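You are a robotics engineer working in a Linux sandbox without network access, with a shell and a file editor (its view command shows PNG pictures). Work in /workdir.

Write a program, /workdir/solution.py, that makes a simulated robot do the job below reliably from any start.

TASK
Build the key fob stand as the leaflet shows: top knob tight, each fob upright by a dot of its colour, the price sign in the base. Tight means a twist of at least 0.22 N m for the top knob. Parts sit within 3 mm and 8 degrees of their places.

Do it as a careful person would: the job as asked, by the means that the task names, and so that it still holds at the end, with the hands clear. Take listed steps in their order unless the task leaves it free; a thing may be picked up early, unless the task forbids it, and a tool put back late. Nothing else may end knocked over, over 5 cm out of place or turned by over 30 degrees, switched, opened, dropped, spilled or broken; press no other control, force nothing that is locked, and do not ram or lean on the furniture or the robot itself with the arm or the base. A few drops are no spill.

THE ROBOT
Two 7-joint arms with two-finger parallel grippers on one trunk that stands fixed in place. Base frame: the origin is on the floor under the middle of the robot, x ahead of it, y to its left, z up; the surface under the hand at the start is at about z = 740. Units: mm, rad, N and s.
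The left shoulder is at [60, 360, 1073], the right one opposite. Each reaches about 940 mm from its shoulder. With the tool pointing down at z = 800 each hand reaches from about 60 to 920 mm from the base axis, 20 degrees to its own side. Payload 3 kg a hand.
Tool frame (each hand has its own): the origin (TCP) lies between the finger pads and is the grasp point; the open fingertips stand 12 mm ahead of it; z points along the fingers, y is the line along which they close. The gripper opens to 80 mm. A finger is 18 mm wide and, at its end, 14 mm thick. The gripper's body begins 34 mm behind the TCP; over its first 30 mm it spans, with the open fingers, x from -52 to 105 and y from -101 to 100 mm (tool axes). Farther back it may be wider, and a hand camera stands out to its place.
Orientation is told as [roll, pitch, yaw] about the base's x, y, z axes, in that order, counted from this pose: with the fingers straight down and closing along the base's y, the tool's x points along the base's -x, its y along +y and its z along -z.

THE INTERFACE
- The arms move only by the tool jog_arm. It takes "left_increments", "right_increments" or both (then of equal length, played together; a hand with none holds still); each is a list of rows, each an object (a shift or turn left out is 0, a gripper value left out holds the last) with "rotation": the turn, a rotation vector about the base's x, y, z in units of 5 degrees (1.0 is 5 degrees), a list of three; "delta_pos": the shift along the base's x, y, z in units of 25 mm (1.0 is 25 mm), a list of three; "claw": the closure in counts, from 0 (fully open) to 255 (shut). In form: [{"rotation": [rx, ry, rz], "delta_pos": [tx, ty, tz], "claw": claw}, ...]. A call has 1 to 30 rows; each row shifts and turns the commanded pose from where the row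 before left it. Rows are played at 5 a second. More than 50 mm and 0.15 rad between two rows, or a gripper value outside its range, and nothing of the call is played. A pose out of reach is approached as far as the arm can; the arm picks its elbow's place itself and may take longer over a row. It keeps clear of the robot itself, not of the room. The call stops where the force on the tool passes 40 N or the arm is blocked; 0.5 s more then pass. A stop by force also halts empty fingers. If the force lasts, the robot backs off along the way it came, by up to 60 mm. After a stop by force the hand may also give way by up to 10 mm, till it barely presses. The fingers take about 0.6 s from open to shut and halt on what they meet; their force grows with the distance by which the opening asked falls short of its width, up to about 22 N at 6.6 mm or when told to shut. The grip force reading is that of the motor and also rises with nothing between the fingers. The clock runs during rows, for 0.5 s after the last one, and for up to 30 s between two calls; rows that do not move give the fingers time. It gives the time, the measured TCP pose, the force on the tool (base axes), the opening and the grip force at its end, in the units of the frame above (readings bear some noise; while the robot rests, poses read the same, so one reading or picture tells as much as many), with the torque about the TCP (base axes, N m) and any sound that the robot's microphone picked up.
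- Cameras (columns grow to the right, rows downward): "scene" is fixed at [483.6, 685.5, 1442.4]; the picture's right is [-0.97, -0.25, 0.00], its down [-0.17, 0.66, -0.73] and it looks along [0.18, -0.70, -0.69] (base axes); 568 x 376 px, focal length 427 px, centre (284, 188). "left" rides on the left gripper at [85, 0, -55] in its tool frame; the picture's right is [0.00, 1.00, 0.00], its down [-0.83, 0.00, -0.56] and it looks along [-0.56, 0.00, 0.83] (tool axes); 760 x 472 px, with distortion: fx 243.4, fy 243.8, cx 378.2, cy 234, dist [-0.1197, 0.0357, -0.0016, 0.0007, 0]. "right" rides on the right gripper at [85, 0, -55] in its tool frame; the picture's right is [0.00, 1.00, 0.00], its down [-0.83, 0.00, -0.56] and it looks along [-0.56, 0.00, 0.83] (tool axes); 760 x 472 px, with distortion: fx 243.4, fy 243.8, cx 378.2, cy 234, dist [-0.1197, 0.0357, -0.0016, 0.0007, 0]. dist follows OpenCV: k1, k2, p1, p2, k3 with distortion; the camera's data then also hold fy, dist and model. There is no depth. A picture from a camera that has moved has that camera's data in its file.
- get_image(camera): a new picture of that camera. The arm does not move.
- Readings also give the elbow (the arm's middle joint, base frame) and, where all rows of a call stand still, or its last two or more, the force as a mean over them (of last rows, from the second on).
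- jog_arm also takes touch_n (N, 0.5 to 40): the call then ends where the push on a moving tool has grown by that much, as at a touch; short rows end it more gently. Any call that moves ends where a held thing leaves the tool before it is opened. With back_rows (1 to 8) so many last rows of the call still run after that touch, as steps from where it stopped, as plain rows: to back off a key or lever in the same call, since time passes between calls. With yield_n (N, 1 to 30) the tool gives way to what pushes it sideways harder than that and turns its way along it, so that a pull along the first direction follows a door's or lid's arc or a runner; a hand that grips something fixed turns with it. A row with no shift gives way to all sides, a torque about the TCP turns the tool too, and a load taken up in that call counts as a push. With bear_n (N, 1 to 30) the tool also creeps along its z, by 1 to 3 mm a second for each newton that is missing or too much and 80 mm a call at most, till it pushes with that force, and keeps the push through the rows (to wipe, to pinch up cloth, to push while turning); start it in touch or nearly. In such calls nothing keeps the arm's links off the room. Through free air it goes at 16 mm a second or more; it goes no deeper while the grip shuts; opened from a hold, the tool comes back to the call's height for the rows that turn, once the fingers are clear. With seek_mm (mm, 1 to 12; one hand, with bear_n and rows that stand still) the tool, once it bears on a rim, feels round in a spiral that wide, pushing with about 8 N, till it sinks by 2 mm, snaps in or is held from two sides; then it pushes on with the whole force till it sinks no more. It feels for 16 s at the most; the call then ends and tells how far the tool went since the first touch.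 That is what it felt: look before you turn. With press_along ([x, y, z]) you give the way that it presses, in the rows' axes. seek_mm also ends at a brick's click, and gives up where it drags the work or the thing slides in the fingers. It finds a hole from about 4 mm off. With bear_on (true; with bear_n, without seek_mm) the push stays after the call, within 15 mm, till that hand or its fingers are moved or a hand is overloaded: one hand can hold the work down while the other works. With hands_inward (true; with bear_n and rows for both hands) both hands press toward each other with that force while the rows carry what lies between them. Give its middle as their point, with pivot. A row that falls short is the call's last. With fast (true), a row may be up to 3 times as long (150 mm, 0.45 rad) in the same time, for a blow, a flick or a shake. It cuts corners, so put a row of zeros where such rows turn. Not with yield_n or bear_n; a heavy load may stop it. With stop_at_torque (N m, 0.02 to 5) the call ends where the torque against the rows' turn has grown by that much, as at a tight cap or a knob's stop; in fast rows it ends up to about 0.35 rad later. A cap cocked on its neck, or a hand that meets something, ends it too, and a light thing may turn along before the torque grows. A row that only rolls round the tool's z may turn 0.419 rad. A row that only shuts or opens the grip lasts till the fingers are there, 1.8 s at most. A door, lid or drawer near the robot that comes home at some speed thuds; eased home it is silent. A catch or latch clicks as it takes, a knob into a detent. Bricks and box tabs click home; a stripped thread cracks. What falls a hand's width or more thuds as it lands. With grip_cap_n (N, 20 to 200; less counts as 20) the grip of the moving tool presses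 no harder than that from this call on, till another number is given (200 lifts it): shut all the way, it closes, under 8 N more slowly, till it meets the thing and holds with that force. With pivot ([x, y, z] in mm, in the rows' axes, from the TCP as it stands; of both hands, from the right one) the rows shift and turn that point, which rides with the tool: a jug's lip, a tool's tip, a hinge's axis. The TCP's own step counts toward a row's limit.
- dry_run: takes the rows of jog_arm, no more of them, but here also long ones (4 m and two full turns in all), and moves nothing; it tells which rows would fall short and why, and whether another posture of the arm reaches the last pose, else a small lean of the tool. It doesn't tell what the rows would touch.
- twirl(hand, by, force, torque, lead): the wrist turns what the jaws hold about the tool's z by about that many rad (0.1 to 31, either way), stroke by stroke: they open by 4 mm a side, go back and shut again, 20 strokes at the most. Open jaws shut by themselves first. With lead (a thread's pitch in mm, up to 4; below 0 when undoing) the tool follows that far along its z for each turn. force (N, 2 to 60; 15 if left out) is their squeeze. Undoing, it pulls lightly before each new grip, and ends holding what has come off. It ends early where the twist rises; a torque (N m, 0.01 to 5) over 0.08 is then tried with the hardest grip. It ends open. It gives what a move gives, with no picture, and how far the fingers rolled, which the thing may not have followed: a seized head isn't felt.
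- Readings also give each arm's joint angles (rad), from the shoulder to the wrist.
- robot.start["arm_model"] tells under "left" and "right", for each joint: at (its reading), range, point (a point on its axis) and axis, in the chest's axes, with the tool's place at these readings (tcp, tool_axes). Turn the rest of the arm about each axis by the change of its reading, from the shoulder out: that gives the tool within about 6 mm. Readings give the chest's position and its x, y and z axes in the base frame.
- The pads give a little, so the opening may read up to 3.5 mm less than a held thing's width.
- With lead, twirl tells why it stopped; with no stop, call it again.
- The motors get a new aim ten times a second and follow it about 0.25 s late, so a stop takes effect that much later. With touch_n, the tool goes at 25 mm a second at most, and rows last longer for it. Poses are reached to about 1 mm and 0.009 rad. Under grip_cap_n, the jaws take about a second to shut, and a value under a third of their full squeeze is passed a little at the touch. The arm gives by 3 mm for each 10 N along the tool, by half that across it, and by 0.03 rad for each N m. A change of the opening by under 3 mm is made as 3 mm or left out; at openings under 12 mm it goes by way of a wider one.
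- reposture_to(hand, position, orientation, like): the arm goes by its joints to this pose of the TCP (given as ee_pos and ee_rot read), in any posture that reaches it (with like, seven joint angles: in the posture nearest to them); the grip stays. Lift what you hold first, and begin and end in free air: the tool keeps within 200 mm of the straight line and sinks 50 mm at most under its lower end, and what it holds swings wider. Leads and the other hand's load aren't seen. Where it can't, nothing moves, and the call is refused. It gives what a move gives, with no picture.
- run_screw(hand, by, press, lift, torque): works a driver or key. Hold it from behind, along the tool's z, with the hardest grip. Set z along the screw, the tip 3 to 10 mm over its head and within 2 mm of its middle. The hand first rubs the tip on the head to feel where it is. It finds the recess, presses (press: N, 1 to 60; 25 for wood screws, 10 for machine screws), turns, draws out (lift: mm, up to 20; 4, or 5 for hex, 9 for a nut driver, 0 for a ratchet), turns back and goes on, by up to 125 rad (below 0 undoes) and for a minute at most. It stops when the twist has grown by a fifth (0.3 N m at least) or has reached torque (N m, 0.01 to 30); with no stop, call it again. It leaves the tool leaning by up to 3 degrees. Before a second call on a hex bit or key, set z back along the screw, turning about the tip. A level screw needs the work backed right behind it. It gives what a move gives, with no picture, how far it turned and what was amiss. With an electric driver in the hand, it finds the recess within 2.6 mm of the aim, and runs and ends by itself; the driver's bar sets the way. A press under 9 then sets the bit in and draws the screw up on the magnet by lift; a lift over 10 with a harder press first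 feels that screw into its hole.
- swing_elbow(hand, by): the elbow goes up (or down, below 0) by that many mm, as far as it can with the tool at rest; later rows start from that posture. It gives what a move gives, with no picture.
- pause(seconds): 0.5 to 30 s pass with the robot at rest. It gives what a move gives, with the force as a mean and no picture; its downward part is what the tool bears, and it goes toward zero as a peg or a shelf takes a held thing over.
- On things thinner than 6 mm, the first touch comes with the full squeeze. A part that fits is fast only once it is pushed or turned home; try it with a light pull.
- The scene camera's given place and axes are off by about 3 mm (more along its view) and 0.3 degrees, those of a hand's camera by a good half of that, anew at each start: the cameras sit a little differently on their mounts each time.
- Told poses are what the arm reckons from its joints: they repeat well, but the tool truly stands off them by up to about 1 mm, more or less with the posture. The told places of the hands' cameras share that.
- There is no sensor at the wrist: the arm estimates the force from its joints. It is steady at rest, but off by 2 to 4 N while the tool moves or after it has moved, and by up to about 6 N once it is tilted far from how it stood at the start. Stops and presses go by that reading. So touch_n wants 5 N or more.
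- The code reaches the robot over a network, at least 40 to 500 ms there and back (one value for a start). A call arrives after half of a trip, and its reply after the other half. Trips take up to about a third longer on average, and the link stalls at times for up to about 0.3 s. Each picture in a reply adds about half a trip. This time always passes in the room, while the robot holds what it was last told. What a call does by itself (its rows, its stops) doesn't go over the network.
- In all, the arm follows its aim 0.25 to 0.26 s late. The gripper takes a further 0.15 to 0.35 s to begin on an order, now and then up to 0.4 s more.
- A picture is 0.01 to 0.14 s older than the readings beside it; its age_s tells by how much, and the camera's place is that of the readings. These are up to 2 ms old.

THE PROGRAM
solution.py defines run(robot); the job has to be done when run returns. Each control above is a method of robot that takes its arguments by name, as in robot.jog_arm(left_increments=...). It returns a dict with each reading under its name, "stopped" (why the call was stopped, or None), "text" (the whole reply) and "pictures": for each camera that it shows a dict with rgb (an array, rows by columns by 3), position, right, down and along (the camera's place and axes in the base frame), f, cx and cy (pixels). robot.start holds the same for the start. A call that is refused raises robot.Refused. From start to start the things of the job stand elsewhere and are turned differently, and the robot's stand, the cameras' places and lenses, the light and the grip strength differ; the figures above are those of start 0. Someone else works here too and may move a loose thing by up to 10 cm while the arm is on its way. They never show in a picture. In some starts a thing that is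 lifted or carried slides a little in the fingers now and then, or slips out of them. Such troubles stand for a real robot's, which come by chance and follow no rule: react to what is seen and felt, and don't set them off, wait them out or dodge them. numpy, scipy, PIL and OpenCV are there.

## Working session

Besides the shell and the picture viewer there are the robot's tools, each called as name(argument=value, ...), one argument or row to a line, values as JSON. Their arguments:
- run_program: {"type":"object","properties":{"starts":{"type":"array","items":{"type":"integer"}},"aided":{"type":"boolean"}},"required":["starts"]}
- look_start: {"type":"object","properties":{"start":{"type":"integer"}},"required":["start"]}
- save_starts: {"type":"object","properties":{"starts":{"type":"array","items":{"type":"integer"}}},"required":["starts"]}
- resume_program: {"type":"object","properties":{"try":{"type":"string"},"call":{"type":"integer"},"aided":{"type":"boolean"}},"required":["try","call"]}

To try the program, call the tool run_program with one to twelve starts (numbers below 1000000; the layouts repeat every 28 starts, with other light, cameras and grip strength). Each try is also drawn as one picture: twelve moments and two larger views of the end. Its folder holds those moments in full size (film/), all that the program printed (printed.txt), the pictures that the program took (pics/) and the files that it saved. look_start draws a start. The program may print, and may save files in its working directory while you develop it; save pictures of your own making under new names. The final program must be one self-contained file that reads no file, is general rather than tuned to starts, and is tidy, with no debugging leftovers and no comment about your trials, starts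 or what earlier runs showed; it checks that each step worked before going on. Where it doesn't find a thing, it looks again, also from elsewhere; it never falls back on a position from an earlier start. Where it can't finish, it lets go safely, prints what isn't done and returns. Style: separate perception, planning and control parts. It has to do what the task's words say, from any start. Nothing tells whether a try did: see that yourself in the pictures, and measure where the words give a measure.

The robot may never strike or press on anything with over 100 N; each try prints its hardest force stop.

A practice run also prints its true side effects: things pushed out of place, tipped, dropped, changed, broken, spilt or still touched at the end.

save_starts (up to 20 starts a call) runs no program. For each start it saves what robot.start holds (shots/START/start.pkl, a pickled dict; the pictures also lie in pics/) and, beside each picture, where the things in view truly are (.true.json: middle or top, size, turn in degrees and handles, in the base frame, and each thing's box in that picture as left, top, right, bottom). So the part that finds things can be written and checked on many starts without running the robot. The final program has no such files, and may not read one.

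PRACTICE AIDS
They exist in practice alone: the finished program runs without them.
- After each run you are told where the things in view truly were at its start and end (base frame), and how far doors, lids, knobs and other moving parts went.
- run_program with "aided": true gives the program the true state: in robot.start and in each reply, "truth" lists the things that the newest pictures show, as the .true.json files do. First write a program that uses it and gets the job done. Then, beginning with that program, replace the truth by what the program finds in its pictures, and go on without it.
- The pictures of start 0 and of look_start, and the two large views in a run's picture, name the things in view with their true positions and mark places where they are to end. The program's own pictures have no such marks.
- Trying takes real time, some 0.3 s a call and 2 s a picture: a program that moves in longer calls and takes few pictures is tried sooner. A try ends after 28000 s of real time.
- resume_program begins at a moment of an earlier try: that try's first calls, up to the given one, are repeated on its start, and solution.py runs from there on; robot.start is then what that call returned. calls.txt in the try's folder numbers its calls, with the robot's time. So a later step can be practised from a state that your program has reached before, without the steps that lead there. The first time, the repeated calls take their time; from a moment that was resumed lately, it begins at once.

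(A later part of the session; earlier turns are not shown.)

```bash
cd /workdir; sed -n 1,400p src/c_planning.py
```

```text
# =============================================================================
# Planning
# =============================================================================

TOOL_DOWN = np.diag([-1.0, 1.0, -1.0, 1.0])
FINGER_ROOM = 14.0      # the fingers open this much wider than what they take
UPRIGHT_REACH = 780.0   # from the shoulder, of an upright tool at the height of the knob
LOOSE_HEIGHT = 66.0     # an empty hand stays this high, as loose parts may have been moved
LIMB_RADIUS = 57.0      # room for the forearm around its middle
TIP_CLEARANCE = 0.5     # of the fingertips over what a thin part lies on
WARINESS, STAND_MOVE_COST, RELAY_COST, DEAD_END_COST = 8.0, 30.0, 25.0, 150.0
STAND_LIFT = 12.0
STAND_SWEEP = 165.0     # free radius that the base needs to turn about its post


def tool_pose(position, yaw=0.0, pitch=0.0):
    """With a positive pitch the hand leans so that its camera is on top."""
    return shift(*position) @ turn("z", yaw) @ turn("y", pitch) @ TOOL_DOWN


def tip_depth(pitch):
    """How far the fingertips reach below the TCP."""
    return 12 * abs(np.cos(np.radians(pitch))) + 9 * abs(np.sin(np.radians(pitch)))


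def lean_of(poses):
    """The shortest rotation from straight down to the way that the tool points."""
    pointing = poses[..., :3, 2]
    angle = np.arccos(np.clip(-pointing[..., 2:], -1, 1))
    return Rotation.from_rotvec(unit(np.cross(-UP, pointing)) * angle)


def at_least(pose, height):
    return raised(pose, max(height - pose[2, 3], 0))


def shell(body):
    """Points all over a body. None is under the table, though the body may have been measured a little too low."""
    return np.maximum(body.surface(12), (-np.inf, -np.inf, TABLE_Z))


def excess(value, start, scale):
    return (np.maximum(value - start, 0) / scale) ** 2


def ticks(first, second, spacing, below, above):
    """Evenly spaced values that take in the two given, and go on below and above them."""
    low, high = sorted((first, second))
    return np.r_[low - np.arange(below, 0, -spacing), np.linspace(low, high, int((high - low) / spacing) + 2),
                 high + np.arange(spacing, above + 1, spacing)]


def cheapest_way(costs, travel_costs, start, end):
    """The cheapest way from cell to cell of a grid; steps along its first two axes cost extra."""
    costs, travel_costs = np.float32(costs), np.float32(travel_costs)
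    to_go, news = np.full_like(costs, np.inf), 0.0
    to_go[end] = 0
    while news < to_go[start]:
        in_place = ndimage.minimum_filter(to_go, (1, 1, 3, 3))
        better = costs + np.minimum(in_place, ndimage.minimum_filter(in_place, (3, 3, 1, 1)) + travel_costs)
        news, to_go = better[better < to_go].min(initial=np.inf), np.minimum(to_go, better)
    steps = np.array(sorted(itertools.product((-1, 0, 1), repeat=4), key=np.count_nonzero))
    way = [start]
    while way[-1] != end:
        around = np.clip(way[-1] + steps, 0, np.array(costs.shape) - 1)
        way.append(tuple(around[np.argmin(to_go[tuple(around.T)] + travel_costs[way[-1]] * steps[:, :2].any(1))]))
    return np.array(way)


def thinned(spots, costs, count):
    """The cheapest spots that lie well apart."""
    chosen = []
    for spot in spots[np.argsort(costs)]:
        if len(chosen) < count and all(length(spot - other) > 45 for other in chosen):
            chosen.append(spot)
    return chosen


class Reach:
    """The posture that an arm takes for a tool pose with its elbow up, and ways between poses."""
    UPPER_ARM, FOREARM, FOREARM_KINK, WRIST_OFFSET, TOOL_LENGTH = 326.6, 392.8, np.radians(12.1), 88.0, 207.0

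    def __init__(self, shoulder):
        self.shoulder = shoulder
        self.easy_yaw = -45.0 * np.sign(shoulder[1])

    def posture(self, poses):
        """The strain of each pose (infinite where it is out of reach) and points along the forearm."""
        pointing = poses[:, :3, 2]
        flange = poses[:, :3, 3] - self.TOOL_LENGTH * pointing
        offset = ahead = lean_of(poses).apply(unit((flange - self.shoulder) * (1, 1, 0)))
        for _ in range(6):
            wrist = flange - self.WRIST_OFFSET * offset
            span = wrist - self.shoulder
            stretch = length(span)
            corner = (self.FOREARM ** 2 + stretch ** 2 - self.UPPER_ARM ** 2) / (2 * self.FOREARM * stretch)
            slope = np.arcsin(span[:, 2] / stretch) - np.arccos(np.clip(corner, -1, 1)) - self.FOREARM_KINK
            forearm = np.cos(slope)[:, None] * unit(span * (1, 1, 0)) + np.outer(np.sin(slope), UP)
            aside = forearm - (forearm * pointing).sum(1, keepdims=True) * pointing
            forward = (unit(aside) * ahead).sum(1)
            offset = unit(offset + unit(np.where(forward > -0.3, 1, -1)[:, None] * aside + 0.15 * ahead))
        camera_side = -poses[:, :3, 0]
        yaw = np.arctan2((np.cross(camera_side, offset) * pointing).sum(1), (camera_side * offset).sum(1))
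        roll = np.abs(wrap(np.degrees(yaw) - self.easy_yaw))
        spare = self.UPPER_ARM + self.FOREARM - stretch
        strain = (excess(-spare, -45, 25) + excess(roll, 90, 60)
                  + np.minimum(excess(-length(aside), -0.5, 0.2) + excess(-forward, -0.4, 0.4), 4))
        strain[(spare < 4) | (roll > 155) | (pointing[:, 2] > -0.4)] = np.inf
        inward = np.cross(pointing, offset) * np.sign(self.shoulder[1])     # the forearm bulges to this side
        limb = ([flange] + [wrist - back * forearm for back in range(0, 300, 40)]
                + [wrist - back * forearm + bulge * inward for back, bulge in ((0, 70), (60, 62), (120, 45))])
        return strain, np.stack(limb, 1)

    def coordinates(self, pose):
        """Position, lean and yaw; the yaw is counted so that the wrist's limit lies at its ends."""
        lean = lean_of(pose)
        easy = bearing(pose[:3, 3] - self.shoulder) + self.easy_yaw
        yaw = bearing(lean.inv().apply(-pose[:3, 0]))
        return np.r_[pose[:3, 3], lean.as_rotvec(degrees=True), easy + wrap(yaw - easy)]

    @staticmethod
    def pose(coordinates):
        return motion(coordinates[:6]) @ tool_pose((0, 0, 0), coordinates[6])

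    @staticmethod
    def swing(change):
        return length(change[3:6]) + abs(change[6])

    def between(self, start, end, stride, swing=7.5, eased=False):
        """Poses from one pose to another, at most `stride` mm and `swing` degrees apart."""
        first, change = self.coordinates(start), self.coordinates(end) - self.coordinates(start)
        count = max(length(change[:3]) / stride, self.swing(change) / swing)
        if count < 1e-3:
            return []
        speeds = np.ones(int(np.ceil(count)))
        if eased and count > 0.3:
            speeds = np.r_[0.2, 0.6, speeds[1:], 0.6, 0.2]
        steps = first + np.outer(np.cumsum(speeds) / speeds.sum(), change)
        return [self.pose(step) for step in steps]


class Terrain:
    """A height map of all that stands on the table."""

    def __init__(self, bodies, clutter):
        self.known, self.clutter, self._maps = [], list(clutter), {}
        for body in bodies:
            for points in (apply(body.pose, solid.surface(8)) for solid in body.solids if not solid.is_mark):
                self.known.append((outline(points), points[:, 2].max()))

    def heights(self, margin, cluttered):
        if (margin, cluttered) not in self._maps:
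            heights = np.full(np.diff(WORK_AREA)[::2].astype(int), TABLE_Z, np.float32)
            for corners, top in sorted(self.known + self.clutter * cluttered, key=lambda patch: patch[1]):
                cells = [np.int32(np.round(8 * (corners - WORK_AREA[::2])[:, ::-1]))]
                cv2.fillPoly(heights, cells, float(top), shift=3)
                if margin:
                    cv2.polylines(heights, cells, True, float(top), int(2 * margin), shift=3)
            self._maps[margin, cluttered] = heights
        return self._maps[margin, cluttered]

    def depth(self, points, margin, cluttered=True):
        """How deep each set of points sticks in things that are grown sideways by the margin."""
        heights = self.heights(margin, cluttered)
        rows, columns = (np.clip((points[..., axis] + (0.5 - WORK_AREA[2 * axis])).astype(int), 0, size - 1)
                         for axis, size in enumerate(heights.shape))
        return (heights[rows, columns] - points[..., 2]).max(-1)


@lru_cache
def hand_points(opening, spacing):
    return make_hand(opening).surface(spacing)


@dataclass(eq=False)
class Seat:
    """A place for a part on its host, or on the table."""
    host: Body
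    local: np.ndarray
    entry: float = 0.0      # this far above its seat the part begins to engage
    slides: bool = False    # on the post it may slide the rest of the way by itself
    steady: bool = True     # the part stays there as it is put
    cost: float = 0.0
    way_out: tuple = ()     # poses by which the open hand lets the part down from there

    def pose(self, above=0.0):
        """On a host it is upright, and in line with the point of entry."""
        if not self.host:
            return raised(self.local, above)
        return raised(levelled(self.host.pose @ self.local @ shift(z=self.entry)), above - self.entry)

    def holds(self, part):
        offset = part.pose[:3, 3] - self.pose()[:3, 3]
        return not part.tipped and length(offset[:2]) < 3 and -KNOB_THREAD - 3 < offset[2] < 3


@dataclass(eq=False)
class Hold:
    """A way for the fingers to hold a part."""
    pose: np.ndarray        # of the tool, in the part's frame
    width: float
    cost: float = 0.0
    final: bool = True      # it serves for setting the part in its seat
    shallow: bool = False   # the fingertips go down to what the part lies on
    room: float = FINGER_ROOM

    @property
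    def opening(self):
        return min(self.width + self.room, 80)


@dataclass
class Transfer:
    """One way for one arm to take a part to a seat."""
    cost: float
    side: str
    part: Body
    hold: Hold
    seat: Seat
    twin: np.ndarray        # the part's turn on its seat
    drop: float = 0.0       # how far above the seat it has to be let go

    @property
    def hides_seat(self):
        return "tier" in self.part.name and bool(self.seat.host)

    def pick_pose(self):
        return self.part.pose @ self.hold.pose

    def place_pose(self):
        return self.seat.pose(self.drop) @ self.twin @ self.hold.pose

    def ready_pose(self):
        """Where the tool holds the part just above its seat."""
        clearance = STUD_TOP - POST_TOP + 10 if self.seat.slides else 15
        return raised(self.place_pose(), self.seat.entry - self.drop + clearance)


class Tipping:
    """A tier pivots about its far edge: while low, with its rim on one finger; while steep, pinched by both."""
    PINCH_ANGLES = (38, 51, 64, 77, 90)

    def __init__(self, tier, heading, finger):
        self.tier, self.heading, self.finger, self.radius = tier, heading, finger, tier.radius

    def tier_pose(self, angle, push=12):
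        """The finger pushes the tier along a little, so as not to lose it."""
        ground = shift(*self.tier.middle[:2], self.tier.middle[2] - self.tier.height / 2) @ turn("z", self.heading)
        return ground @ shift(-self.radius - push) @ turn("y", -angle) @ shift(self.radius)

    def grip(self, depth, angle=90, opening=DISC_THICKNESS):
        """The rim lies this far up the lower finger, which meets the tier's axis at this angle."""
        return (shift(self.radius) @ turn("y", angle) @ tool_pose((0, 0, 0), -90 * self.finger)
                @ shift(0, -self.finger * opening / 2, depth - 12))

    def low_way(self):
        """From beside the tier to where the fingers can shut on it."""
        flat, low, play = np.degrees(np.arcsin(np.array([7, 19, 16]) / self.radius))
        steep = self.PINCH_ANGLES[0]
        stages = (flat, 23, -10), (flat, 23, 5), (low, 90 - steep, 12), (steep - play, 90 - steep, 12)
        return [self.tier_pose(angle, push) @ self.grip(7, angle + lean, 80) for angle, lean, push in stages]

    def steep_way(self):
        return [self.tier_pose(angle) @ self.grip(4) for angle in self.PINCH_ANGLES]

    def deep_hold(self, spin=np.eye(4)):
        return Hold(spin @ self.grip(24), DISC_THICKNESS, room=80)

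    def seat(self):
        return Seat(None, self.tier_pose(self.PINCH_ANGLES[0]), steady=False,
                    way_out=tuple(raised(pose, 3) for pose in self.low_way()[-2::-1]))


def twins(part):
    """The turns after which a part looks the same."""
    spins = [turn("z", angle) for angle in np.arange(0, 360, part.symmetry or 15)]
    return np.array(spins + [spin @ end_for_end(part) for spin in spins] * part.reversible)


def holds_for(part):
    """The holds for a part, leaving out their twins. One that has tipped over needs more of them."""
    width, point = part.grip_width, part.grip_height * UP
    pitches = (-24, -22, -27, -18, -45) if part.flat else (0, 15, 30, 38, 45, -15, -30)
    yaws = (0,) if part.flat else np.arange(0, part.symmetry or 15, 15)
    holds = [Hold(tool_pose(point, yaw, pitch), width, abs(pitch) / 150) for yaw in yaws for pitch in pitches]
    if not part.tipped or len(yaws) > 1:
        return holds
    if not part.reversible:
        holds += [replace(hold, pose=end_for_end(part) @ hold.pose, final=False) for hold in holds]
    half_thickness, side_top = part.solids[0].half[0], part.solids[0].frame[2, 3] + part.solids[0].half[2]

    def standoff(pitch):
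        return np.sign(pitch) * max(tip_depth(90 - pitch) + (TIP_CLEARANCE if part.flat else 4) - half_thickness, 0)

    for pitch, room in itertools.product((-40, *range(-135, -29, 15), *range(30, 136, 15)), (FINGER_ROOM, 6)):
        for height in (side_top - (2 if part.flat else 8), side_top / 2):
            final = -45 <= pitch < 0 and height != side_top / 2
            holds.append(Hold(tool_pose((standoff(pitch), 0, height), 0, pitch), width, 1 + 3 * (room < FINGER_ROOM),
                              final, part.flat, room))
    if part.flat:
        holds += [Hold(tool_pose(point, 0, pitch), width, 0.5, pitch == -35) for pitch in (-35, *range(-90, 91, 30))]
        holds += [Hold(tool_pose(side_top * 0.7 * UP, 90, pitch) @ shift(z=-10), 2 * half_thickness, 6, False)
                  for pitch in range(0, 360, 30)]
    lengthwise = shift(z=part.height / 2) @ turn("x", 90)
    pitches = (*range(-135, -44, 15), *range(45, 136, 15))
    return holds + [Hold(lengthwise @ tool_pose((standoff(pitch), 0, 0), 0, pitch), part.height, 5, False, part.flat)
                    for pitch in pitches if part.flat or abs(pitch) == 90]


def resting_attitudes(part, may_lie):
    """Attitudes in which to set a part down, and whether it stays so. From a steep one it falls flat."""
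    headings = np.arange(0, part.symmetry or 1, 15)
    attitudes = [] if part.flat else [(turn("z", heading), True) for heading in headings]
    if part.flat or may_lie and not part.symmetry:
        slants = [turn("z", 68 * side) if part.flat else turn("y", 20 * side) for side in (0, -1, 1)]
        for heading, slant in itertools.product(range(0, 360, 20), slants):
            attitude = turn("z", heading) @ turn("y", 90) @ slant @ shift(z=-part.height / 2)
            lowest = apply(attitude @ inverse(part.pose), part.surface(4))[:, 2].min()
            attitudes.append((raised(attitude, -lowest), slant is slants[0]))
    return attitudes


def stack_seat(bench, part):
    foot = BASE_THICKNESS + sum(below.height for below in bench.stack[:bench.stack.index(part)])
    if part is bench.knob:
        return Seat(bench.base, shift(z=foot + KNOB_THREAD), STUD_TOP - foot - KNOB_THREAD)
    return Seat(bench.base, shift(z=foot), POST_TOP - foot, slides=True)


def all_seats(bench):
    """The seats for each kind of part."""
    seats = {part.name: [stack_seat(bench, part)] for part in bench.stack}
    for colour, (tier, distance, _, first) in FOB_PLACES.items():
        slot = shift(distance, 0, DISC_THICKNESS - SLOT_DEPTH)
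        seats[f"{colour} fob"] = [Seat(bench.named(tier), turn("z", angle) @ slot, SLOT_DEPTH)
                                  for angle in range(first, 360, 90)]
    return seats | {"sign": [Seat(bench.base, SIGN_SLOT, SLOT_DEPTH)]}


class Planner:
    """Chooses arms, grips, ways and places from what is known of the bench."""

    def __init__(self, bench, shoulders):
        self.bench = bench
        self.reach = {side: Reach(shoulder) for side, shoulder in shoulders.items()}
        self.failures = []

    def terrain(self, without=None):
        return Terrain(self.bench.besides(without), self.bench.clutter)

    def avoid(self, side, pose):
        self.failures.append((side, pose, self.bench.base.pose))

    def wariness(self, side, poses):
        """The cost of poses like those that have failed with the stand where it is now; none gets a third try."""
        def alike(first, second):
            return ((length(first[..., :3, 3] - second[:3, 3]) < 15)
                    & ((first[..., :3, :3] * second[:3, :3]).sum((-1, -2)) > 1 + 2 * np.cos(np.radians(10))))

        count = sum(alike(poses, pose) for one, pose, stand in self.failures
                    if one == side and alike(stand, self.bench.base.pose))
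        return np.where(count > 1, np.inf, WARINESS * count)

    def rate(self, poses, opening, terrain, rise=40.0, slant=0.4):
        """For each arm, the cost of working at each pose and above it; infinite where it cannot."""
        costs = {side: np.full(poses.shape[:-2], np.inf) for side in self.reach}
        usable = (poses[..., 2, 2] < -0.4) & (np.abs(poses[..., 2, 1]) < slant)
        if not usable.any():
            return costs
        poses = poses[usable]
        hand = placed(poses, hand_points(opening, 8))
        crowding = sum(np.clip((terrain.depth(hand, margin) + 4) / 12, 0, 1) * weight
                       for margin, weight in ((4, 4.0), (12, 1.5), (25, 0.7)))
        crowding[terrain.depth(hand, 0, False) >= 0] = np.inf
        in_table = TABLE_Z - hand[..., 2].min(1)
        close = np.isfinite(crowding) & (terrain.depth(hand, 4, False) > np.maximum(in_table + 0.1, -4))
        overlap = terrain.depth(placed(poses[close], hand_points(opening, 2.5)), 0, False)
        crowding[close] += np.where(overlap < 0, excess(overlap, -3, 2), np.inf)
        for side, reach in self.reach.items():
            strain, limb = reach.posture(poses)
            nearest = terrain.depth(limb, LIMB_RADIUS, False)
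            squeeze = (np.where(nearest > -LIMB_RADIUS, np.inf, excess(nearest, -85, 15))
                       + 2.0 * (terrain.depth(limb, 80) > -65) + 1.0 * (terrain.depth(limb, 115) > -65))
            strain = np.maximum(strain, reach.posture(raised(poses, rise))[0])
            costs[side][usable] = crowding + squeeze + strain + self.wariness(side, poses)
        return costs

    def rate_seats(self, part, hold, seats, terrain):
        """For each arm, seat and twin, the cost of letting go there; and how far the part then has to slide."""
        poses = np.array([seat.pose() for seat in seats])[:, None] @ twins(part) @ hold.pose
        drops = np.zeros(poses.shape[:2])
        for index, seat in enumerate(seats):
            if seat.slides:
                hand = placed(poses[index], hand_points(hold.opening, 6))
                drops[index] = np.maximum(terrain.depth(hand, 4, False) + 6, 0)
        poses[..., 2, 3] += drops
        engaged = drops <= np.array([[max(seat.entry - 15, 0)] for seat in seats])
        falls = np.where(engaged, excess(drops, 40, 75) * part.delicacy, np.inf)
        return {side: costs + falls for side, costs in self.rate(poses, hold.opening, terrain, 60).items()}, drops
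```

```bash
cd /workdir; sed -n 400,770p src/c_planning.py
```

```text
    def transfers(self, part, seats):
        """The ways to take the part to one of the seats, the best first."""
        terrain, turns, found = self.terrain(part), twins(part), []
        for hold in holds_for(part):
            grips = turns @ hold.pose
            picks = self.rate(part.pose @ grips, hold.opening, terrain) if hold.final or not seats[0].host else {}
            if not np.isfinite(list(picks.values())).any():
                continue
            places, drops = self.rate_seats(part, hold, seats, terrain)
            for side, (index, seat) in itertools.product(picks, enumerate(seats)):
                swings = bearing((seat.pose() @ grips)[:, :3, 1]) - bearing((part.pose @ grips)[:, None, :3, 1])
                costs = picks[side][:, None] + places[side][index] + hold.cost + seat.cost + np.abs(wrap(swings)) / 400
                pick, place = divmod(np.argmin(costs), len(turns))
                if np.isfinite(costs[pick, place]):
                    found.append(Transfer(costs[pick, place], side, part, replace(hold, pose=grips[pick]), seat,
                                          turns[place] @ inverse(turns[pick]), drops[index, place]))
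        return sorted(found, key=lambda transfer: transfer.cost)

    def prospects(self, part, poses, seats):
        """The cost of taking the part from each pose to a seat; one out of reach can be brought into reach."""
        terrain, least = self.terrain(part), np.full(len(poses), np.inf)
        for hold in (hold for hold in holds_for(part) if hold.final):
            places, _ = self.rate_seats(part, hold, seats, terrain)
            grips = np.array(poses)[:, None] @ twins(part) @ hold.pose
            for side, picks in self.rate(grips, hold.opening, terrain).items():
                least = np.minimum(least, picks.min(1) + hold.cost + min(places[side].min(), STAND_MOVE_COST))
        return least

    def pick_cost(self, part):
        """The cost of taking the part up in any way at all."""
        terrain = self.terrain(part)
        rated = [self.rate(part.pose @ twins(part) @ hold.pose, hold.opening, terrain) for hold in holds_for(part)]
        return min(costs[side].min() for costs in rated for side in costs)

    def outlook(self, part, seats):
        """Like the prospect from where the part is, but finite as long as it can be taken up or pulled."""
        cost = self.prospects(part, [part.pose], seats)[0]
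        if cost == np.inf:
            cost = 3 * STAND_MOVE_COST + self.pick_cost(part)
        if cost == np.inf:
            strokes = self.strokes(part, np.ones(2), self.terrain(part))
            cost = DEAD_END_COST + min((stroke[0] for stroke in strokes), default=np.inf)
        return cost

    def relays(self, part, seats):
        """Ways to set the part down on the table so that it is easier to take on from there, the best first."""
        if part.flat and not part.tipped:
            return []
        stops = self.table_seats(part, resting_attitudes(part, part.tipped))
        now, *prospects = self.prospects(part, [part.pose] + [stop.pose() for stop in stops], seats)
        for stop, prospect in zip(stops, prospects):
            stop.cost = prospect if stop.steady else DEAD_END_COST / 2
        stops = sorted((stop for stop in stops if stop.cost < now - 3), key=lambda stop: stop.cost)
        batches = filter(None, (stops[:12], stops[12::3], stops[13::3], stops[14::3]))
        return next(filter(None, (self.transfers(part, batch) for batch in batches)), [])

    def tippings(self, tier, terrain):
        """For each arm, the ways in which it can tip a tier where it lies, each after its cost."""
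        tippings = [Tipping(tier, heading, finger) for heading in range(0, 360, 20) for finger in (-1, 1)]
        ways = np.array([one.low_way() + one.steep_way()[2::2] for one in tippings])
        ends = np.array([one.tier_pose(0, 25)[:2, 3] for one in tippings])
        free = self.free_spots(ends, terrain, tier.radius, -tier.radius / 2)
        return {side: [(cost, one) for cost, one, room in zip(costs.max(1), tippings, free) if room and cost < np.inf]
                for side, costs in self.rate(ways, 80, terrain, 20, 0.85).items()}

    def turnovers(self, tier):
        """Ways to right a tier, the best first: cost, arm, and how to tip it up and down."""
        found = [(first + second - abs(wrap(up.heading - down.heading)) / 200, side, up, down)
                 for side, rated in self.tippings(tier, self.terrain(tier)).items()
                 for (first, up), (second, down) in itertools.product(rated, rated) if up.finger != down.finger]
        return sorted(found, key=lambda way: way[0])

    def letdowns(self, tier):
        """Ways to take a leaning tier by its rim and let it down on a free spot, the best first."""
        terrain, spins, found = self.terrain(tier), np.array([turn("z", angle) for angle in range(0, 360, 5)]), []
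        picks = {}
        for finger, side in itertools.product((-1, 1), self.reach):
            grips = tier.pose @ Tipping(tier, 0, finger).deep_hold(spins).pose
            costs = np.max([self.rate(grips, opening, terrain, slant=0.7)[side] for opening in (20, 50, 80)], 0)
            off_balance = 25 * grips[:, 2, 0] ** 2
            picks[finger, side] = min(zip(costs + off_balance, spins), key=lambda one: one[0])
        for seat in self.table_seats(tier, [(np.eye(4), True)]):
            for side, rated in self.tippings(replace(tier, pose=seat.pose()), terrain).items():
                for cost, down in rated:
                    pick, spin = picks[down.finger, side]
                    found.append(Transfer(cost + pick, side, tier, down.deep_hold(spin), down.seat(), inverse(spin)))
        return sorted((transfer for transfer in found if transfer.cost < np.inf), key=lambda transfer: transfer.cost)

    def pulls(self, part, terrain):
        """Offsets by which a lying part can slide to a free spot, the handiest first."""
        pulls = np.array([np.outer(range(20, 200, 10), turn("z", heading)[:3, 0]) for heading in range(0, 360, 10)])
        pulls = pulls[np.minimum.accumulate(terrain.depth(pulls[:, :, None] + shell(part), 3) < 4, 1)]
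        pulls = pulls[terrain.depth((pulls[:, None] + shell(part)) * (1, 1, 0), 6) <= TABLE_Z, :2]
        pulls = pulls[self.free_spots(part.middle[:2] + pulls, terrain, 0, -35 if part.flat else 20)]
        spots = part.middle[:2] + pulls
        costs = np.min([length(spots - reach.shoulder[:2]) for reach in self.reach.values()], 0) + 0.7 * length(pulls)
        for room, inset in ((32, -35), (45, -35), (45, 10)):
            costs -= 100 * self.free_spots(spots, terrain, room, inset)
        return thinned(pulls, costs, 16)

    def strokes(self, part, pull, terrain):
        """Ways to press on a part and pull it: cost, arm, hold and offset. There may be room for only a share."""
        surface, (normal, centre) = part.surface(4), part.face
        off_centre = (np.median(part.solids[0].half) - 10) * (not part.overturned)
        point = centre + off_centre * np.cross(normal, np.cross(np.r_[unit(pull), 0], normal))
        point[2] = surface[length(surface[:, :2] - point[:2]) < 16, 2].max()
        presses = np.array([tool_pose(point + (tip_depth(pitch) + TIP_CLEARANCE) * UP, yaw, pitch)
                            for yaw in range(0, 360, 15) for pitch in (0, -20, 20, -30, 35, 45)])
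        for share in (1, 0.6, 0.3):
            for side, costs in self.rate(np.array([presses, shift(*share * pull) @ presses]), 0, terrain).items():
                cost, press = min(zip(costs.max(0), presses), key=lambda one: one[0])
                if np.isfinite(cost):
                    hold = Hold(inverse(part.pose) @ press, 0, shallow=True, room=0)
                    yield cost + length(pull) / 100 + 10 * (1 - share), side, hold, share * pull

    def drags(self, part, seats):
        """Strokes that leave a part easier to take, the best first. A flat part on its edge is just pulled over."""
        def ease():
            return (self.turnovers(part) + [(np.inf,)])[0][0] if part.overturned else self.outlook(part, seats)

        start, normal, terrain, found = part.pose, part.face[0], self.terrain(part), []
        on_edge, in_slot = abs(normal[2]) < 0.7, self.bench.host_of(part) and not part.tipped
        if not (part.flat and not in_slot or "tier" in part.name and not on_edge):
            return []
        now, level = ease(), raised(righted(part, start, [part.solids[0].half.argmin()]), part.height)
        for pull in np.outer((-25, 25), unit(normal[:2])) if on_edge else self.pulls(part, terrain):
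            part.move_to(self.bench.resting(part, shift(*pull) @ level, np.inf)[0])
            then = ease()
            part.move_to(start)
            if then < now or on_edge:
                then = min(then, 2 * DEAD_END_COST)
                found += [(cost + then, *way) for cost, *way in self.strokes(part, pull, terrain)]
        return [way[1:] for way in sorted(found, key=lambda way: way[0])]

    def way_back(self, transfer):
        """The transfer that puts the part back where it is now, unless it has tipped over."""
        part, host = transfer.part, self.bench.host_of(transfer.part)
        seat = Seat(host, inverse(host.pose) @ part.pose, self.lift(part) - 6) if host else Seat(None, part.pose)
        return None if part.tipped else replace(transfer, seat=seat, twin=np.eye(4), drop=0.0)

    def way_down(self, side, part, hold):
        """The transfer that sets a held part down on a free spot nearby, in an attitude that suits the hold."""
        as_it_is = shift(*-np.r_[part.middle[:2], part.surface(4)[:, 2].min()]) @ part.pose
        seats = self.table_seats(part, resting_attitudes(part, True) + [(as_it_is, False)])
        if not seats:
            return None
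        costs = self.rate_seats(part, hold, seats, self.terrain(part))[0][side]
        transfers = [Transfer(cost + 3 * (not seat.steady) + 2 * (tilt(seat.local) > 6), side, part, hold, seat, twin)
                     for seat, row in zip(seats, costs) for twin, cost in zip(twins(part), row) if np.isfinite(cost)]
        for transfer in transfers:
            offset, spin = step_between(part.pose @ hold.pose, transfer.place_pose())
            transfer.cost += length(offset) / 150 + length(spin) / 90
        return min(transfers, key=lambda transfer: transfer.cost, default=None)

    def lift(self, part):
        """How far a part has to rise straight up to come free."""
        host = self.bench.host_of(part)
        return 6.0 + (max(Terrain([host], []).depth(part.pose[None, :3, 3], 3), 0) if host else 0.0)

    def headroom(self, side, poses, opening, margin):
        """How far the empty hand could sink from each pose and still keep the margin from all things."""
        terrain, swept = self.terrain(), placed(poses, hand_points(round(opening), 12))
        return -np.max([terrain.depth(swept, margin) + margin - 2, TABLE_Z + LOOSE_HEIGHT - swept[..., 2].min(1),
                        terrain.depth(self.reach[side].posture(poses)[1], 80, False) + 65], 0)

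    def route(self, side, start, end, opening):
        """Corners of a way for the empty hand: up, across at the least safe height, and down."""
        way = np.array([start] + self.reach[side].between(start, end, 15, 6))
        height = (way[:, 2, 3] - self.headroom(side, way, opening, 14)).max()
        return [at_least(start, height), at_least(end, height), end]

    def carry_route(self, transfer, start):
        """Poses, a row apart, that keep the part low and over bare table, where a fall does least harm."""
        part, reach, terrain = transfer.part, self.reach[transfer.side], self.terrain(transfer.part)
        first, last = reach.coordinates(start), reach.coordinates(transfer.ready_pose())
        xs, ys = (ticks(first[axis], last[axis], 20, 160, 160) for axis in (0, 1))
        zs = ticks(first[2], last[2], 15, 0, 210)
        attitudes = np.linspace(first[3:], last[3:], int(reach.swing(last - first) / 8) + 2)
        spots = np.stack(np.meshgrid(xs, ys, zs[0], indexing="ij"), -1).reshape(-1, 3)
        hand = hand_points(round(transfer.hold.width), 12)
        load = apply(inverse(part.pose @ transfer.hold.pose), part.surface(12))
        costs = []
        for attitude in (reach.pose(np.r_[0, 0, 0, angles]) for angles in attitudes):
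            poses = np.array([attitude] * len(spots))
            poses[:, :3, 3] = spots
            strain, limb = reach.posture(poses)
            swept = placed(poses, np.vstack([hand - 4 * attitude[2, :3], load]))
            tight = np.maximum(terrain.depth(swept, 6, False) + 2,
                               terrain.depth(limb, LIMB_RADIUS, False) + LIMB_RADIUS)
            easy = np.maximum(terrain.depth(swept, 25), terrain.depth(limb, 80, False) + 60)
            easy += np.clip(5 + easy / 5, 4, 12)
            costs.append(np.minimum(strain / 30, 300)[:, None]
                         + 300 * (zs - zs[0] < tight[:, None]) + 15 * (zs - zs[0] < easy[:, None]))
        falls = np.maximum(zs - first[2] + apply(start, load)[:, 2].min() - TABLE_Z, 0)
        costs = (np.array(costs) * (1 + falls / 300)).transpose(1, 2, 0).reshape(len(xs), len(ys), len(zs), -1)
        harm = self.harm(spots, terrain, part.solids[0].half[0]).reshape(len(xs), len(ys))
        risk = np.dstack([(0.5 + fall / 60) * (0.1 + ndimage.gaussian_filter(harm, 1.3 + fall / 80, mode="nearest"))
                          for fall in falls])[..., None].repeat(len(attitudes), 3)
        cells = [(*(np.abs(values - value).argmin() for values, value in zip((xs, ys, zs), end)), index)
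                 for end, index in ((first, 0), (last, len(attitudes) - 1))]
        # A part that falls while it travels sideways is likelier to tip over; a flat one tips anyway.
        x, y, z, attitude = cheapest_way(costs + risk * (0.7 if part.flat else 0.15),
                                         risk * (0.3 if part.flat else 0.85), *cells).T
        way = np.vstack([np.c_[xs[x], ys[y], zs[z], attitudes[attitude]], last])
        return [reach.pose(step) for step in ndimage.convolve1d(way, (0.25, 0.5, 0.25), 0, mode="nearest")]

    def harm(self, spots, terrain, radius):
        """How bad it is if a thing of that radius falls on each spot."""
        heights = terrain.depth(spots[:, None] * (1, 1, 0), round(radius) + 8) - TABLE_Z
        beyond = -np.array([cv2.pointPolygonTest(self.bench.table, tuple(spot[:2]), True) for spot in spots])
        return 0.25 * (heights > 0) + 1.0 * (heights > BASE_THICKNESS + 3) + np.clip((beyond - 10) / 15, 0, 4)

    def hover(self, pose, *openings):
        """The lowest pose straight above this one at which the hand is clear of everything."""
        hand = np.vstack([hand_points(round(opening), 6) for opening in openings])
        return raised(pose, np.clip(self.terrain().depth(apply(pose, hand), 12, False) + 8, 25, 70))

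    def viewpoint(self, side, target, aside=0.0, back=110.0, above=120.0):
        """A pose from which that hand's camera looks down on the target; for a far one the hand leans."""
        reach = self.reach[side]
        frame = shift(*target) @ turn("z", bearing(target - reach.shoulder))
        leans = np.arange(0, 46, 5)
        poses = np.array([frame @ turn("y", -lean) @ turn("z", aside) @ tool_pose((-back, 0, above)) for lean in leans])
        for _ in range(2):
            poses[:, 2, 3] -= np.minimum(self.headroom(side, poses, 80, 25), 0)
        return poses[np.argmin(reach.posture(poses)[0] + leans / 8)]

    def rack_side(self):
        return min(self.reach, key=lambda side: length(self.reach[side].shoulder - self.bench.rack.middle))

    def knob_in_reach(self):
        post = self.bench.base.middle
        return any(length((post - reach.shoulder)[:2]) < UPRIGHT_REACH for reach in self.reach.values())

    def knob_holds(self, goal, pitches=(0, -20, -30)):
        """Arms and holds for carrying the stand to the goal by its knob, the best first. It turns clockwise."""
        base, knob, rated = self.bench.base, self.bench.knob, []
        point = apply(knob.pose, knob.grip_height * UP)
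        clockwise = wrap(bearing(base.pose[:3, 0]) - bearing(goal[:3, 0]) - 170) + 170
        for (side, reach), pitch in itertools.product(self.reach.items(), pitches):
            pose = tool_pose(point, bearing(point - reach.shoulder) + reach.easy_yaw + clockwise / 2, pitch)
            hold = Hold(inverse(levelled(base.pose)) @ pose, knob.grip_width)
            ends = np.array([pose, goal @ hold.pose])
            cost = reach.posture(raised(ends, 30))[0].max() + np.max(self.wariness(side, ends))
            rated.append((cost - pitch / 8 + 0.2 * (side != self.rack_side()), side, hold))
        return [(side, hold) for cost, side, hold in sorted(rated, key=lambda one: one[0]) if cost < WARINESS]

    def post_holds(self, goal):
        """Arms and holds for carrying the base to the goal by its post, the best first."""
        base = self.bench.base
        grips = np.array([tool_pose(base.grip_height * UP, yaw, pitch)
                          for yaw in range(0, 360, 90) for pitch in range(-45, 50, 15)])
        terrain = Terrain([body for body in self.bench.bodies if body is not base], self.bench.clutter)
        here, there = (self.rate(pose @ grips, 28, terrain) for pose in (base.pose, goal))
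        rated = [(cost, side, Hold(grip, base.grip_width))
                 for side in here for cost, grip in zip(here[side] + there[side], grips)]
        return [(side, hold) for cost, side, hold in sorted(rated, key=lambda one: one[0]) if np.isfinite(cost)]

    def free_spots(self, spots, terrain, room, inset):
        """Which spots have this free radius and lie this far within the table."""
        inside = np.array([cv2.pointPolygonTest(self.bench.table, tuple(spot), True) for spot in spots])
        return (inside > inset) & (terrain.depth(np.c_[spots, np.full(len(spots), TABLE_Z)][:, None], room) <= 0)

    def table_seats(self, part, attitudes):
        """Free places for the part on the table; roomy ones that both arms reach are best."""
        terrain = self.terrain(part)
        spots = np.mgrid[slice(*WORK_AREA[:2], 10), slice(*WORK_AREA[2:], 10)].reshape(2, -1).T
        spots = spots[self.free_spots(spots, terrain, part.radius + 15, min(part.radius, 40))]
        costs = np.max([length(spots - reach.shoulder[:2]) for reach in self.reach.values()], 0)
        for room in (75, 110):
            costs -= 60 * self.free_spots(spots, terrain, room, 40)
        return [Seat(None, shift(*spot, TABLE_Z) @ attitude, steady=steady)
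                for spot in thinned(spots, costs, 8) for attitude, steady in attitudes]

    def stand_spots(self, room, inset=110):
        """Spots for the post that have this free radius and a free way to them, the handiest first."""
        base, terrain = self.bench.base, self.terrain(self.bench.base)
        here = base.pose[:2, 3]
        spots = here + np.mgrid[-250:251:10, -300:301:10].reshape(2, -1).T
        inset = min(inset, cv2.pointPolygonTest(self.bench.table, tuple(here), True) - 1)
        spots = spots[self.free_spots(spots, terrain, room, inset)]
        ways = np.array([shift(*(spot - here)) for spot in spots]).reshape(-1, 4, 4)
        points = np.vstack([shell(body) for body in base.family() if body.pose[2, 3] < TABLE_Z + 50])
        points = points[terrain.depth(points[:, None], 3) < 4]      # not those over which a fallen part leans
        free = terrain.depth(placed(ways, points), 10) < 4
        for share in np.linspace(0.1, 0.9, 9):
            free &= terrain.depth(placed(np.eye(4) + share * (ways - np.eye(4)), points), 3) < 4
        spots = spots[free]
        distances = {side: length(spots - reach.shoulder[:2]) for side, reach in self.reach.items()}
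        costs = (2 * excess(np.minimum(*distances.values()), UPRIGHT_REACH - 28, 25) + length(spots - here) / 150
                 + excess(distances[self.rack_side()], 700, 120))
        return thinned(spots, costs, 24)

    def assembly_cost(self, parts):
        """What it would take to put these parts on the post where it stands now."""
        starts, total = [part.pose for part in parts], 0.0
        for part in parts:
            seat = stack_seat(self.bench, part)
            costs = [transfer.cost for transfer in self.transfers(part, [seat])]
            total += min(costs or [RELAY_COST + self.pick_cost(part), DEAD_END_COST])
            part.move_to(seat.pose())
        for part, start in zip(parts, starts):
            part.move_to(start)
        return total + (not self.knob_in_reach()) * (10 if len(parts) > 2 else 2 * DEAD_END_COST)

    def better_spot(self, parts):
        """A spot to which the base should go before these parts are put on its post, or None."""
        base, start = self.bench.base, self.bench.base.pose
        easy = any(transfer.cost < 5 for transfer in self.transfers(parts[0], [stack_seat(self.bench, parts[0])]))
        if len(parts) < 2 or easy and (len(parts) > 2 or self.knob_in_reach()):
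            return None
        best, least = None, self.assembly_cost(parts) - 2
        for count, spot in enumerate(self.stand_spots(0)):
            if count >= 8 and least < DEAD_END_COST - 2:
                break
            base.move_to(shift(*(spot - start[:2, 3])) @ start)
            cost = self.assembly_cost(parts)
            if cost < least and self.post_holds(start):
                best, least = spot, cost
        base.move_to(start)
        return best

    def stand_goal(self, part, groups):
        """A pose for the stand at which this part, and most of those after it, can go to their seats; or None."""
        base, start = self.bench.base, self.bench.base.pose
        spots = sorted(self.stand_spots(STAND_SWEEP),
                       key=lambda spot: not self.knob_holds(shift(*(spot - start[:2, 3])) @ start, (0,)))
        moves = [(spot, self.stand_turn(spot, groups)) for spot in spots[:1] if not part.tipped]
        moves += [(spot, angle) for spot in spots[:3] for angle in range(0, 286, 40)]
        moves += [(spot, 0) for spot in self.stand_spots(0)]
        best, least = None, self.outlook(part, groups[0]) - 1
        if least > DEAD_END_COST - 2:
            moves += [(spot, 0) for spot in self.stand_spots(0, 60)]
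        goals = [shift(*spot, TABLE_Z) @ turn("z", bearing(start[:3, 0]) - angle) for spot, angle in moves]
        for goal in list(filter(self.knob_holds, goals)):
            base.move_to(goal)
            cost = self.outlook(part, groups[0])
            if cost < least:
                best, least = base.pose, cost
                if cost < STAND_MOVE_COST and not part.tipped:
                    break
        base.move_to(start)
        return best

    def stand_turn(self, spot, groups):
        """The clockwise turn at that spot that brings most of the next seats within easy reach."""
        base = self.bench.base
        side = self.rack_side()
        start, grip, best = base.pose, tool_pose(self.bench.fobs[0].grip_height * UP, 180, -24), []
        for angle in range(0, 286, 15):
            base.move_to(shift(*spot, TABLE_Z) @ turn("z", bearing(start[:3, 0]) - angle))
            terrain, gain = self.terrain(), -angle / 720
            for seats in groups:
                places = [seat.pose()[:3, 3] for seat in seats]
                poses = np.array([shift(*place) @ turn("z", bearing(place - base.middle)) @ grip for place in places])
                strain, limb = self.reach[side].posture(poses)
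                easy = (strain < 4.5) & (terrain.depth(limb, LIMB_RADIUS, False) < -LIMB_RADIUS - 2)
                easy &= np.isfinite(self.reach[side].posture(shift(*12 * unit(base.middle - self.reach[side].shoulder))
                                                             @ poses)[0])
                gain += (1 - strain[easy] / 20).sum()
                if not easy.all():
                    break
            best.append((gain, angle))
        base.move_to(start)
        return max(best)[1]
```

```bash
cd /workdir; ls runs | tail -30; cat dev/w.py; cat dev/trace.py; cat dev/lg; cat dev/build.sh
```

```text
055_start172
055_start173
055_start174
055_start175
mock0
mock1
mock10
mock11
mock12
mock13
mock14
mock15
mock16
mock17
mock18
mock19
mock2
mock20
mock21
mock22
mock23
mock24
mock26
mock3
mock4
mock5
mock6
mock7
mock8
mock9
import sys,pickle,json,glob,time,numpy as np,cv2
np.set_printoptions(precision=2,suppress=True,linewidth=200)
for _f in sorted(glob.glob('/workdir/src/*.py')): exec(compile(open(_f).read(),_f,'exec'),globals())
def save(n,rgb): cv2.imwrite('/workdir/tmp/'+n,np.ascontiguousarray(np.asarray(rgb)[...,::-1]))
def gam(im,g=0.7): return (255*(np.clip(im,0,255)/255.)**g).astype(np.uint8)
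M3={'left':[-1.84,.76,-4.37,-2.02,.5,.54],'right':[-1.11,1.66,4.73,.04,.29,-2.67]}
def tool(l):
    T=np.eye(4); T[:3,:3]=l['R']; T[:3,3]=l['p']; return T
def view3(l,tone=(4.6,-.06,-.1)):
    v=View(l['pic'],make_hand(l['w'],tool(l)),np.zeros(3),np.array(tone,np.float32)); m=np.array(M3[l['side']])
    v.origin=v.origin+v.axes.T@m[:3]; v.axes=Rotation.from_rotvec(m[3:]/1000).as_matrix().T@v.axes; return v
def overlay(v,bodies,others=(),z=3,size=None,allv=False):
    if allv: P=np.vstack([apply(b.pose,s.edges(1.5,apply(inverse(b.pose),v.origin))[0]) for b in bodies for s in b.solids])
    else: P=visible_edges(v,bodies,Scene(list(bodies)+[o for o in others if o not in bodies]+[v.hand]))[0]
    uv=v.project(P); uv=uv[v.shows(uv)]
    c=(uv.min(0)+uv.max(0))/2 if len(uv) else np.array([380,236.])
    if size: z=min(8,size/(np.ptp(uv,axis=0).max()+20)) if len(uv) else 1; w=h=size
    else: w,h=(int(k*z) for k in v.rgb.shape[1::-1]); c=np.array(v.rgb.shape[1::-1])/2
    A=np.array([[z,0,w/2-z*c[0]],[0,z,h/2-z*c[1]]])
    im=gam(cv2.warpAffine(v.rgb,A,(w,h),flags=cv2.INTER_CUBIC),0.6)
    for p in uv*z+A[:,2]: cv2.circle(im,(int(round(p[0])),int(round(p[1]))),1,(255,255,0),-1)
    return im
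def grid(ims,n):
    ims=list(ims)+[np.zeros_like(ims[0])]*(-len(ims)%n)
    return np.vstack([np.hstack(ims[k:k+n]) for k in range(0,len(ims),n)])
def truth(layout):
    T={}
    for c in ('scene','left','right'):
        for t in json.load(open(f'/workdir/shots/{layout%28}/pics/000_{c}.true.json'))['things']:
            l=T.setdefault(t['name'],[])
            if not any(np.allclose(t['centre'],o['centre'],atol=2) for o in l): l.append(t)
    return T
def at(x,y,yaw=0,z=740): return shift(x,y,z)@turn('z',yaw)
def show(T): return np.r_[T[:3,3],Rotation.from_matrix(T[:3,:3]).as_euler('xyz',degrees=True)]
def survey(s):
    S=pickle.load(open(f'/workdir/data/survey{s}.pkl','rb')); st=pickle.load(open(f'/workdir/shots/{s%28}/start.pkl','rb')); V=[]
    for side in ('left','right'):
        c=Camera(st['pictures'][side],tool(dict(p=st[side+'_ee_pos'],R=Rotation.from_euler('xyz',st[side+'_ee_rot']).as_matrix()@np.diag([-1.,1,-1]))))
        sh=[(l['pic'],l['w']) for l in S if l['side']==side]; c.calibrate(sh); V+=[c.view(*x) for x in sh]
    return V
def kit(): return [make_base(),make_rack(),make_tier('large tier',190),make_tier('small tier',112),make_holder(),make_sleeve('orange sleeve','orange',44),make_sleeve('long sleeve','walnut',54),make_sleeve('short sleeve','walnut',20),make_knob()]
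def render(v,bodies):
    px=np.stack(np.meshgrid(np.arange(760),np.arange(472)),-1)
    flat=cv2.undistortPointsIter(((px-v.centre)/v.focal).reshape(-1,1,2),np.eye(3),v.distortion,None,None,(3,30,1e-7))
    d,c=Scene(bodies).cast(v.origin,unit(np.c_[flat[:,0],np.ones(len(flat))])@v.axes); return d.reshape(472,760),c.reshape(472,760)
def world(s):
    P=pickle.load(open(f'/workdir/data/poses{s}.pkl','rb')); K=kit()
    for b in K: b.move_to(P[b.name])
    return K
SH={'left':np.array([60,360,1073.]),'right':np.array([60,-360,1073.])}
def ang(T): return Rotation.from_matrix((T@TOOL_DOWN)[:3,:3]).as_euler('xyz',degrees=True).round().astype(int)[1:]
def desc(t): return f"{t.side[0]} c{t.cost:.1f} {ang(t.pick_pose())}>{ang(t.place_pose(0))[1]} d{t.drop:.0f}"
class Run:
    def __init__(s,name):
        s.dir=sorted(glob.glob(f'/workdir/runs/*{name}'))[-1]; s.d=pickle.load(open(s.dir+'/states.pkl','rb'))
        s.files=[f for f in sorted(glob.glob(s.dir+'/pics/*.png')) if not f.split('/')[-1].startswith('000')]
        s.files=s.files[len(s.files)-len(s.d['states']):]
    def view(s,k):
        st=s.d['states'][k-1]; pic=dict(st['cam'],rgb=cv2.imread(s.files[k-1])[...,::-1]); c=Camera.__new__(Camera)
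        c.to_tool,c.mount_error,c.table_tone=s.d['end']['cams'][st['side']]; return c.view(pic,st['arms'][st['side']][1])
    def bench(s,k=None):
        st=s.d['states'][k-1] if k else s.d['end']; b=Bench(); b.clutter,b.table=s.d['clutter'],s.d['table']
        for x,p,h in zip(b.bodies,st['poses'],st['hosts']): x.pose=p; b.set_host(x,None if h is None else b.bodies[h])
        return b
def crop(v,P,size=300,mm=130):
    c=v.project(np.array(P,float)); z=size/(mm*v.focal[0]/length(np.array(P)-v.origin)); A=np.array([[z,0,size/2-z*c[0]],[0,z,size/2-z*c[1]]])
    return gam(cv2.warpAffine(v.rgb,A,(size,size),flags=cv2.INTER_CUBIC),0.6)


# ---- dev tracing ----
import builtins, pickle, time, traceback, sys, warnings
warnings.filterwarnings("ignore", "Gimbal")
np.set_printoptions(precision=1, suppress=True, linewidth=250)
_log = open('log.txt', 'w'); _T0 = time.time(); _S = dict(t=0, n=0, job=None, depth=0, pics=0)
def L(*a): builtins.print('%4d %5.0f' % (_S['n'], _S['t']), ' ' * _S['depth'], *a, file=_log, flush=True)
def print(*a): L('PRINT', *a); builtins.print('[%d]' % _S['n'], *[str(x).replace('Trying again, as the ', '')[:110] for x in a])
def _p(T): return np.r_[T[:3, 3], Rotation.from_matrix(T[:3, :3]).as_euler('xyz', degrees=True)]
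def _f(x):
    if isinstance(x, np.ndarray): return str(_p(x @ TOOL_DOWN if x[2, 2] < -0.3 else x)) if x.shape == (4, 4) else str(x)
    if isinstance(x, Body): return x.name
    if isinstance(x, Hold): return 'H(%s z%s w%.0f+%.0f%s)' % (x.pose[:3, 3], x.pose[:3, 2], x.width, x.room, ' shallow' * bool(x.shallow))
    if isinstance(x, Arm): return x.side
    if isinstance(x, Transfer): return 'T(%s %s c%.1f pick%s place%s drop%.0f)' % (x.side, x.part.name, x.cost, _f(x.pick_pose()), _f(x.place_pose()), x.drop) + _f(x.hold) * x.part.tipped + ' relay' * (not x.seat.host)
    if isinstance(x, (list, tuple)): return '[' + ','.join(_f(y) for y in x[:3]) + (',..%d]' % len(x) if len(x) > 3 else ']')
    if isinstance(x, (float, np.floating)): return '%.2f' % x
    if isinstance(x, (str, int, bool, np.bool_, np.integer, type(None))): return str(x)
    return type(x).__name__
def _wrap(cls, name, enter=True):
    f = getattr(cls, name, None)
    if f is None: return
    def g(self, *a, **k):
        if enter: L('>', name, *[_f(x) for x in a][:0 if name == 'choose' else 9])
        _S['depth'] += 1
        try: r = f(self, *a, **k)
        finally: _S['depth'] -= 1
        if not enter: L('=', name, *[_f(x) for x in a][:0 if name == 'choose' else 1], '->', _f(r))
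        return r
    setattr(cls, name, g)
for _n in 'survey tighten_knob find shift_stand finish inspect'.split(): _wrap(Job, _n)
_wrap(Job, 'choose', False)
for _n in 'feel run_down wring'.split(): _wrap(Arm, _n, False)
for _n in 'survey'.split(): _wrap(Bench, _n, False)
for _n in 'better_spot stand_goal'.split(): _wrap(Planner, _n, False)
_search = Bench.search
def _search2(self, body, views, *a):
    r = _search(self, body, views, *a); L('search', body.name, 'pic', _S['pics'], len(views), r, body.middle, 'z', np.round(body.pose[:3, 2], 2).tolist(), 'xz %.2f' % body.pose[2, 0], _f(self.host_of(body))); return r
Bench.search = _search2
_fit = fit
def fit(body, views, others, spread, frame=None):
    pose, support = _fit(body, views, others, spread, frame)
    who = sys._getframe(1).f_code.co_name
    if who not in ('sightings', 'sighting', 'calibrate'):
        o, s = step_between(body.pose, pose)
        if frame is not None: o, s = o @ frame[:3, :3], s @ frame[:3, :3]
        L('fit', who, body.name, 'pic', _S['pics'], _p(pose), 'd', np.array2string(np.r_[o, s], precision=2), 'sup %.2f' % support,
          'pres', _f(presence(body, views, others)) if who != 'grip_seen' else '')
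    return pose, support
def _state():
    j = _S['job']; b = j.bench
    return dict(poses=[x.pose for x in b.bodies], hosts=[b.bodies.index(b.host_of(x)) if b.host_of(x) else None for x in b.bodies],
                cams={s: (a.camera.to_tool, a.camera.mount_error, a.camera.table_tone) for s, a in j.arms.items()},
                arms={s: (a.pose, a.opening, b.bodies.index(a.load) if a.load else None, a.grip) for s, a in j.arms.items()},
                todo=[b.bodies.index(x) for x in j.to_place], tight=j.knob_tight, n=_S['n'], pic=_S['pics'])
_init = Job.__init__
def _init2(self, robot): _S['job'] = self; _init(self, robot)
Job.__init__ = _init2
_states = []
class _Spy:
    def __init__(s, r): s._r = r; s.start = r.start; s.Refused = r.Refused
    def __getattr__(s, name):
        def call(**k):
            try: d = getattr(s._r, name)(**k)
            except s.Refused as e: L('REFUSED', name, e); raise
            _S['n'] += 1; _S['t'] = d.get('t', _S['t'])
            side = k.get('hand') or k.get('camera') or ('left' if 'left_increments' in k else 'right')
            if name == 'get_image':
                _S['pics'] += 1; st = _state(); st['side'] = side
                st['cam'] = {a: b for a, b in d['pictures'][side].items() if a != 'rgb'}; _states.append(st); L('pic', _S['pics'], side)
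            elif name == 'dry_run':
                if 'fall short' in d['text'] or _S['n'] < 40: L('dry', len(k[side + '_increments']), d['text'][:250])
            else:
                g = lambda key: np.array(d[side + '_' + key])
                L(name[:3], side[0], len(k.get(side + '_increments', ())), {a: b for a, b in k.items() if 'incr' not in a and a not in ('hand', 'position', 'orientation', 'like')} or '', g('ee_pos'), np.degrees(g('ee_rot')),
                  'F', g('contact_force'), 'Tz %.2f' % g('wrist_torque')[2], 'w', g('width'), 'q', np.array2string(g('joint angles'), precision=3), (d['stopped'] or '')[:110], d.get('heard', ''),
                  [l for l in d['text'].split('\n') if not l.startswith(('left', 'right', 'chest', 't:'))] if name == 'twirl' else '')
                if d.get('heard'): _S.setdefault('heard', []).append((_S['n'], str(d['heard'])[:25]))
            return d
        return call
_run = run
def run(robot):
    try: _run(_Spy(robot))
    except Exception: L(traceback.format_exc()); builtins.print(traceback.format_exc()[-700:])
    finally:
        b = _S['job'].bench
        pickle.dump(dict(states=_states, clutter=b.clutter, table=b.table, end=_state()), open('states.pkl', 'wb'))
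        builtins.print('calls', _S['n'], 'pics', _S['pics'], 'sim', _S['t'], 'real %.0f' % (time.time() - _T0), 'heard', [n for n, _ in _S.get('heard', [])])
#!/bin/sh
# lg RUN FROM TO [all]
f=$(ls -d /workdir/runs/*$1 | tail -1)/log.txt
awk -v a=${2:-0} -v b=${3:-99999} '($1>=a && $1<=b && $1~/^[0-9]/)' $f | { if [ -z "$4" ]; then awk '!/ jog | pic [0-9]+ (l|r)|> reach_for|> carry_out|> confirm|better_spot.*None/ || /stopped|thud|click|crack/'; else cat; fi; } | sed -E 's/ +/ /g; s/\[ /[/g; s/ \]/]/g; s/-0\. /0 /g; s/stopped in row/STOP/; s/the force on the tool changed by as much as was asked.*/touch/; s/\((left|right) hand\)://; s/.touch_n.: /t/; s/.'"'"'position[^}]*.//' | { if [ "$4" = q ]; then cat; else sed -E 's/ q \[[^]]*\]//'; fi; } | cut -d" " -f2,4- | cut -c1-${W:-170}
#!/bin/sh
cd /workdir
if [ "$1" = final ]; then cat src/*.py > solution.py; else cat src/*.py dev/trace.py "$@" > solution.py; fi
python3 -c "import ast;ast.parse(open('solution.py').read())" && wc -l solution.py
```

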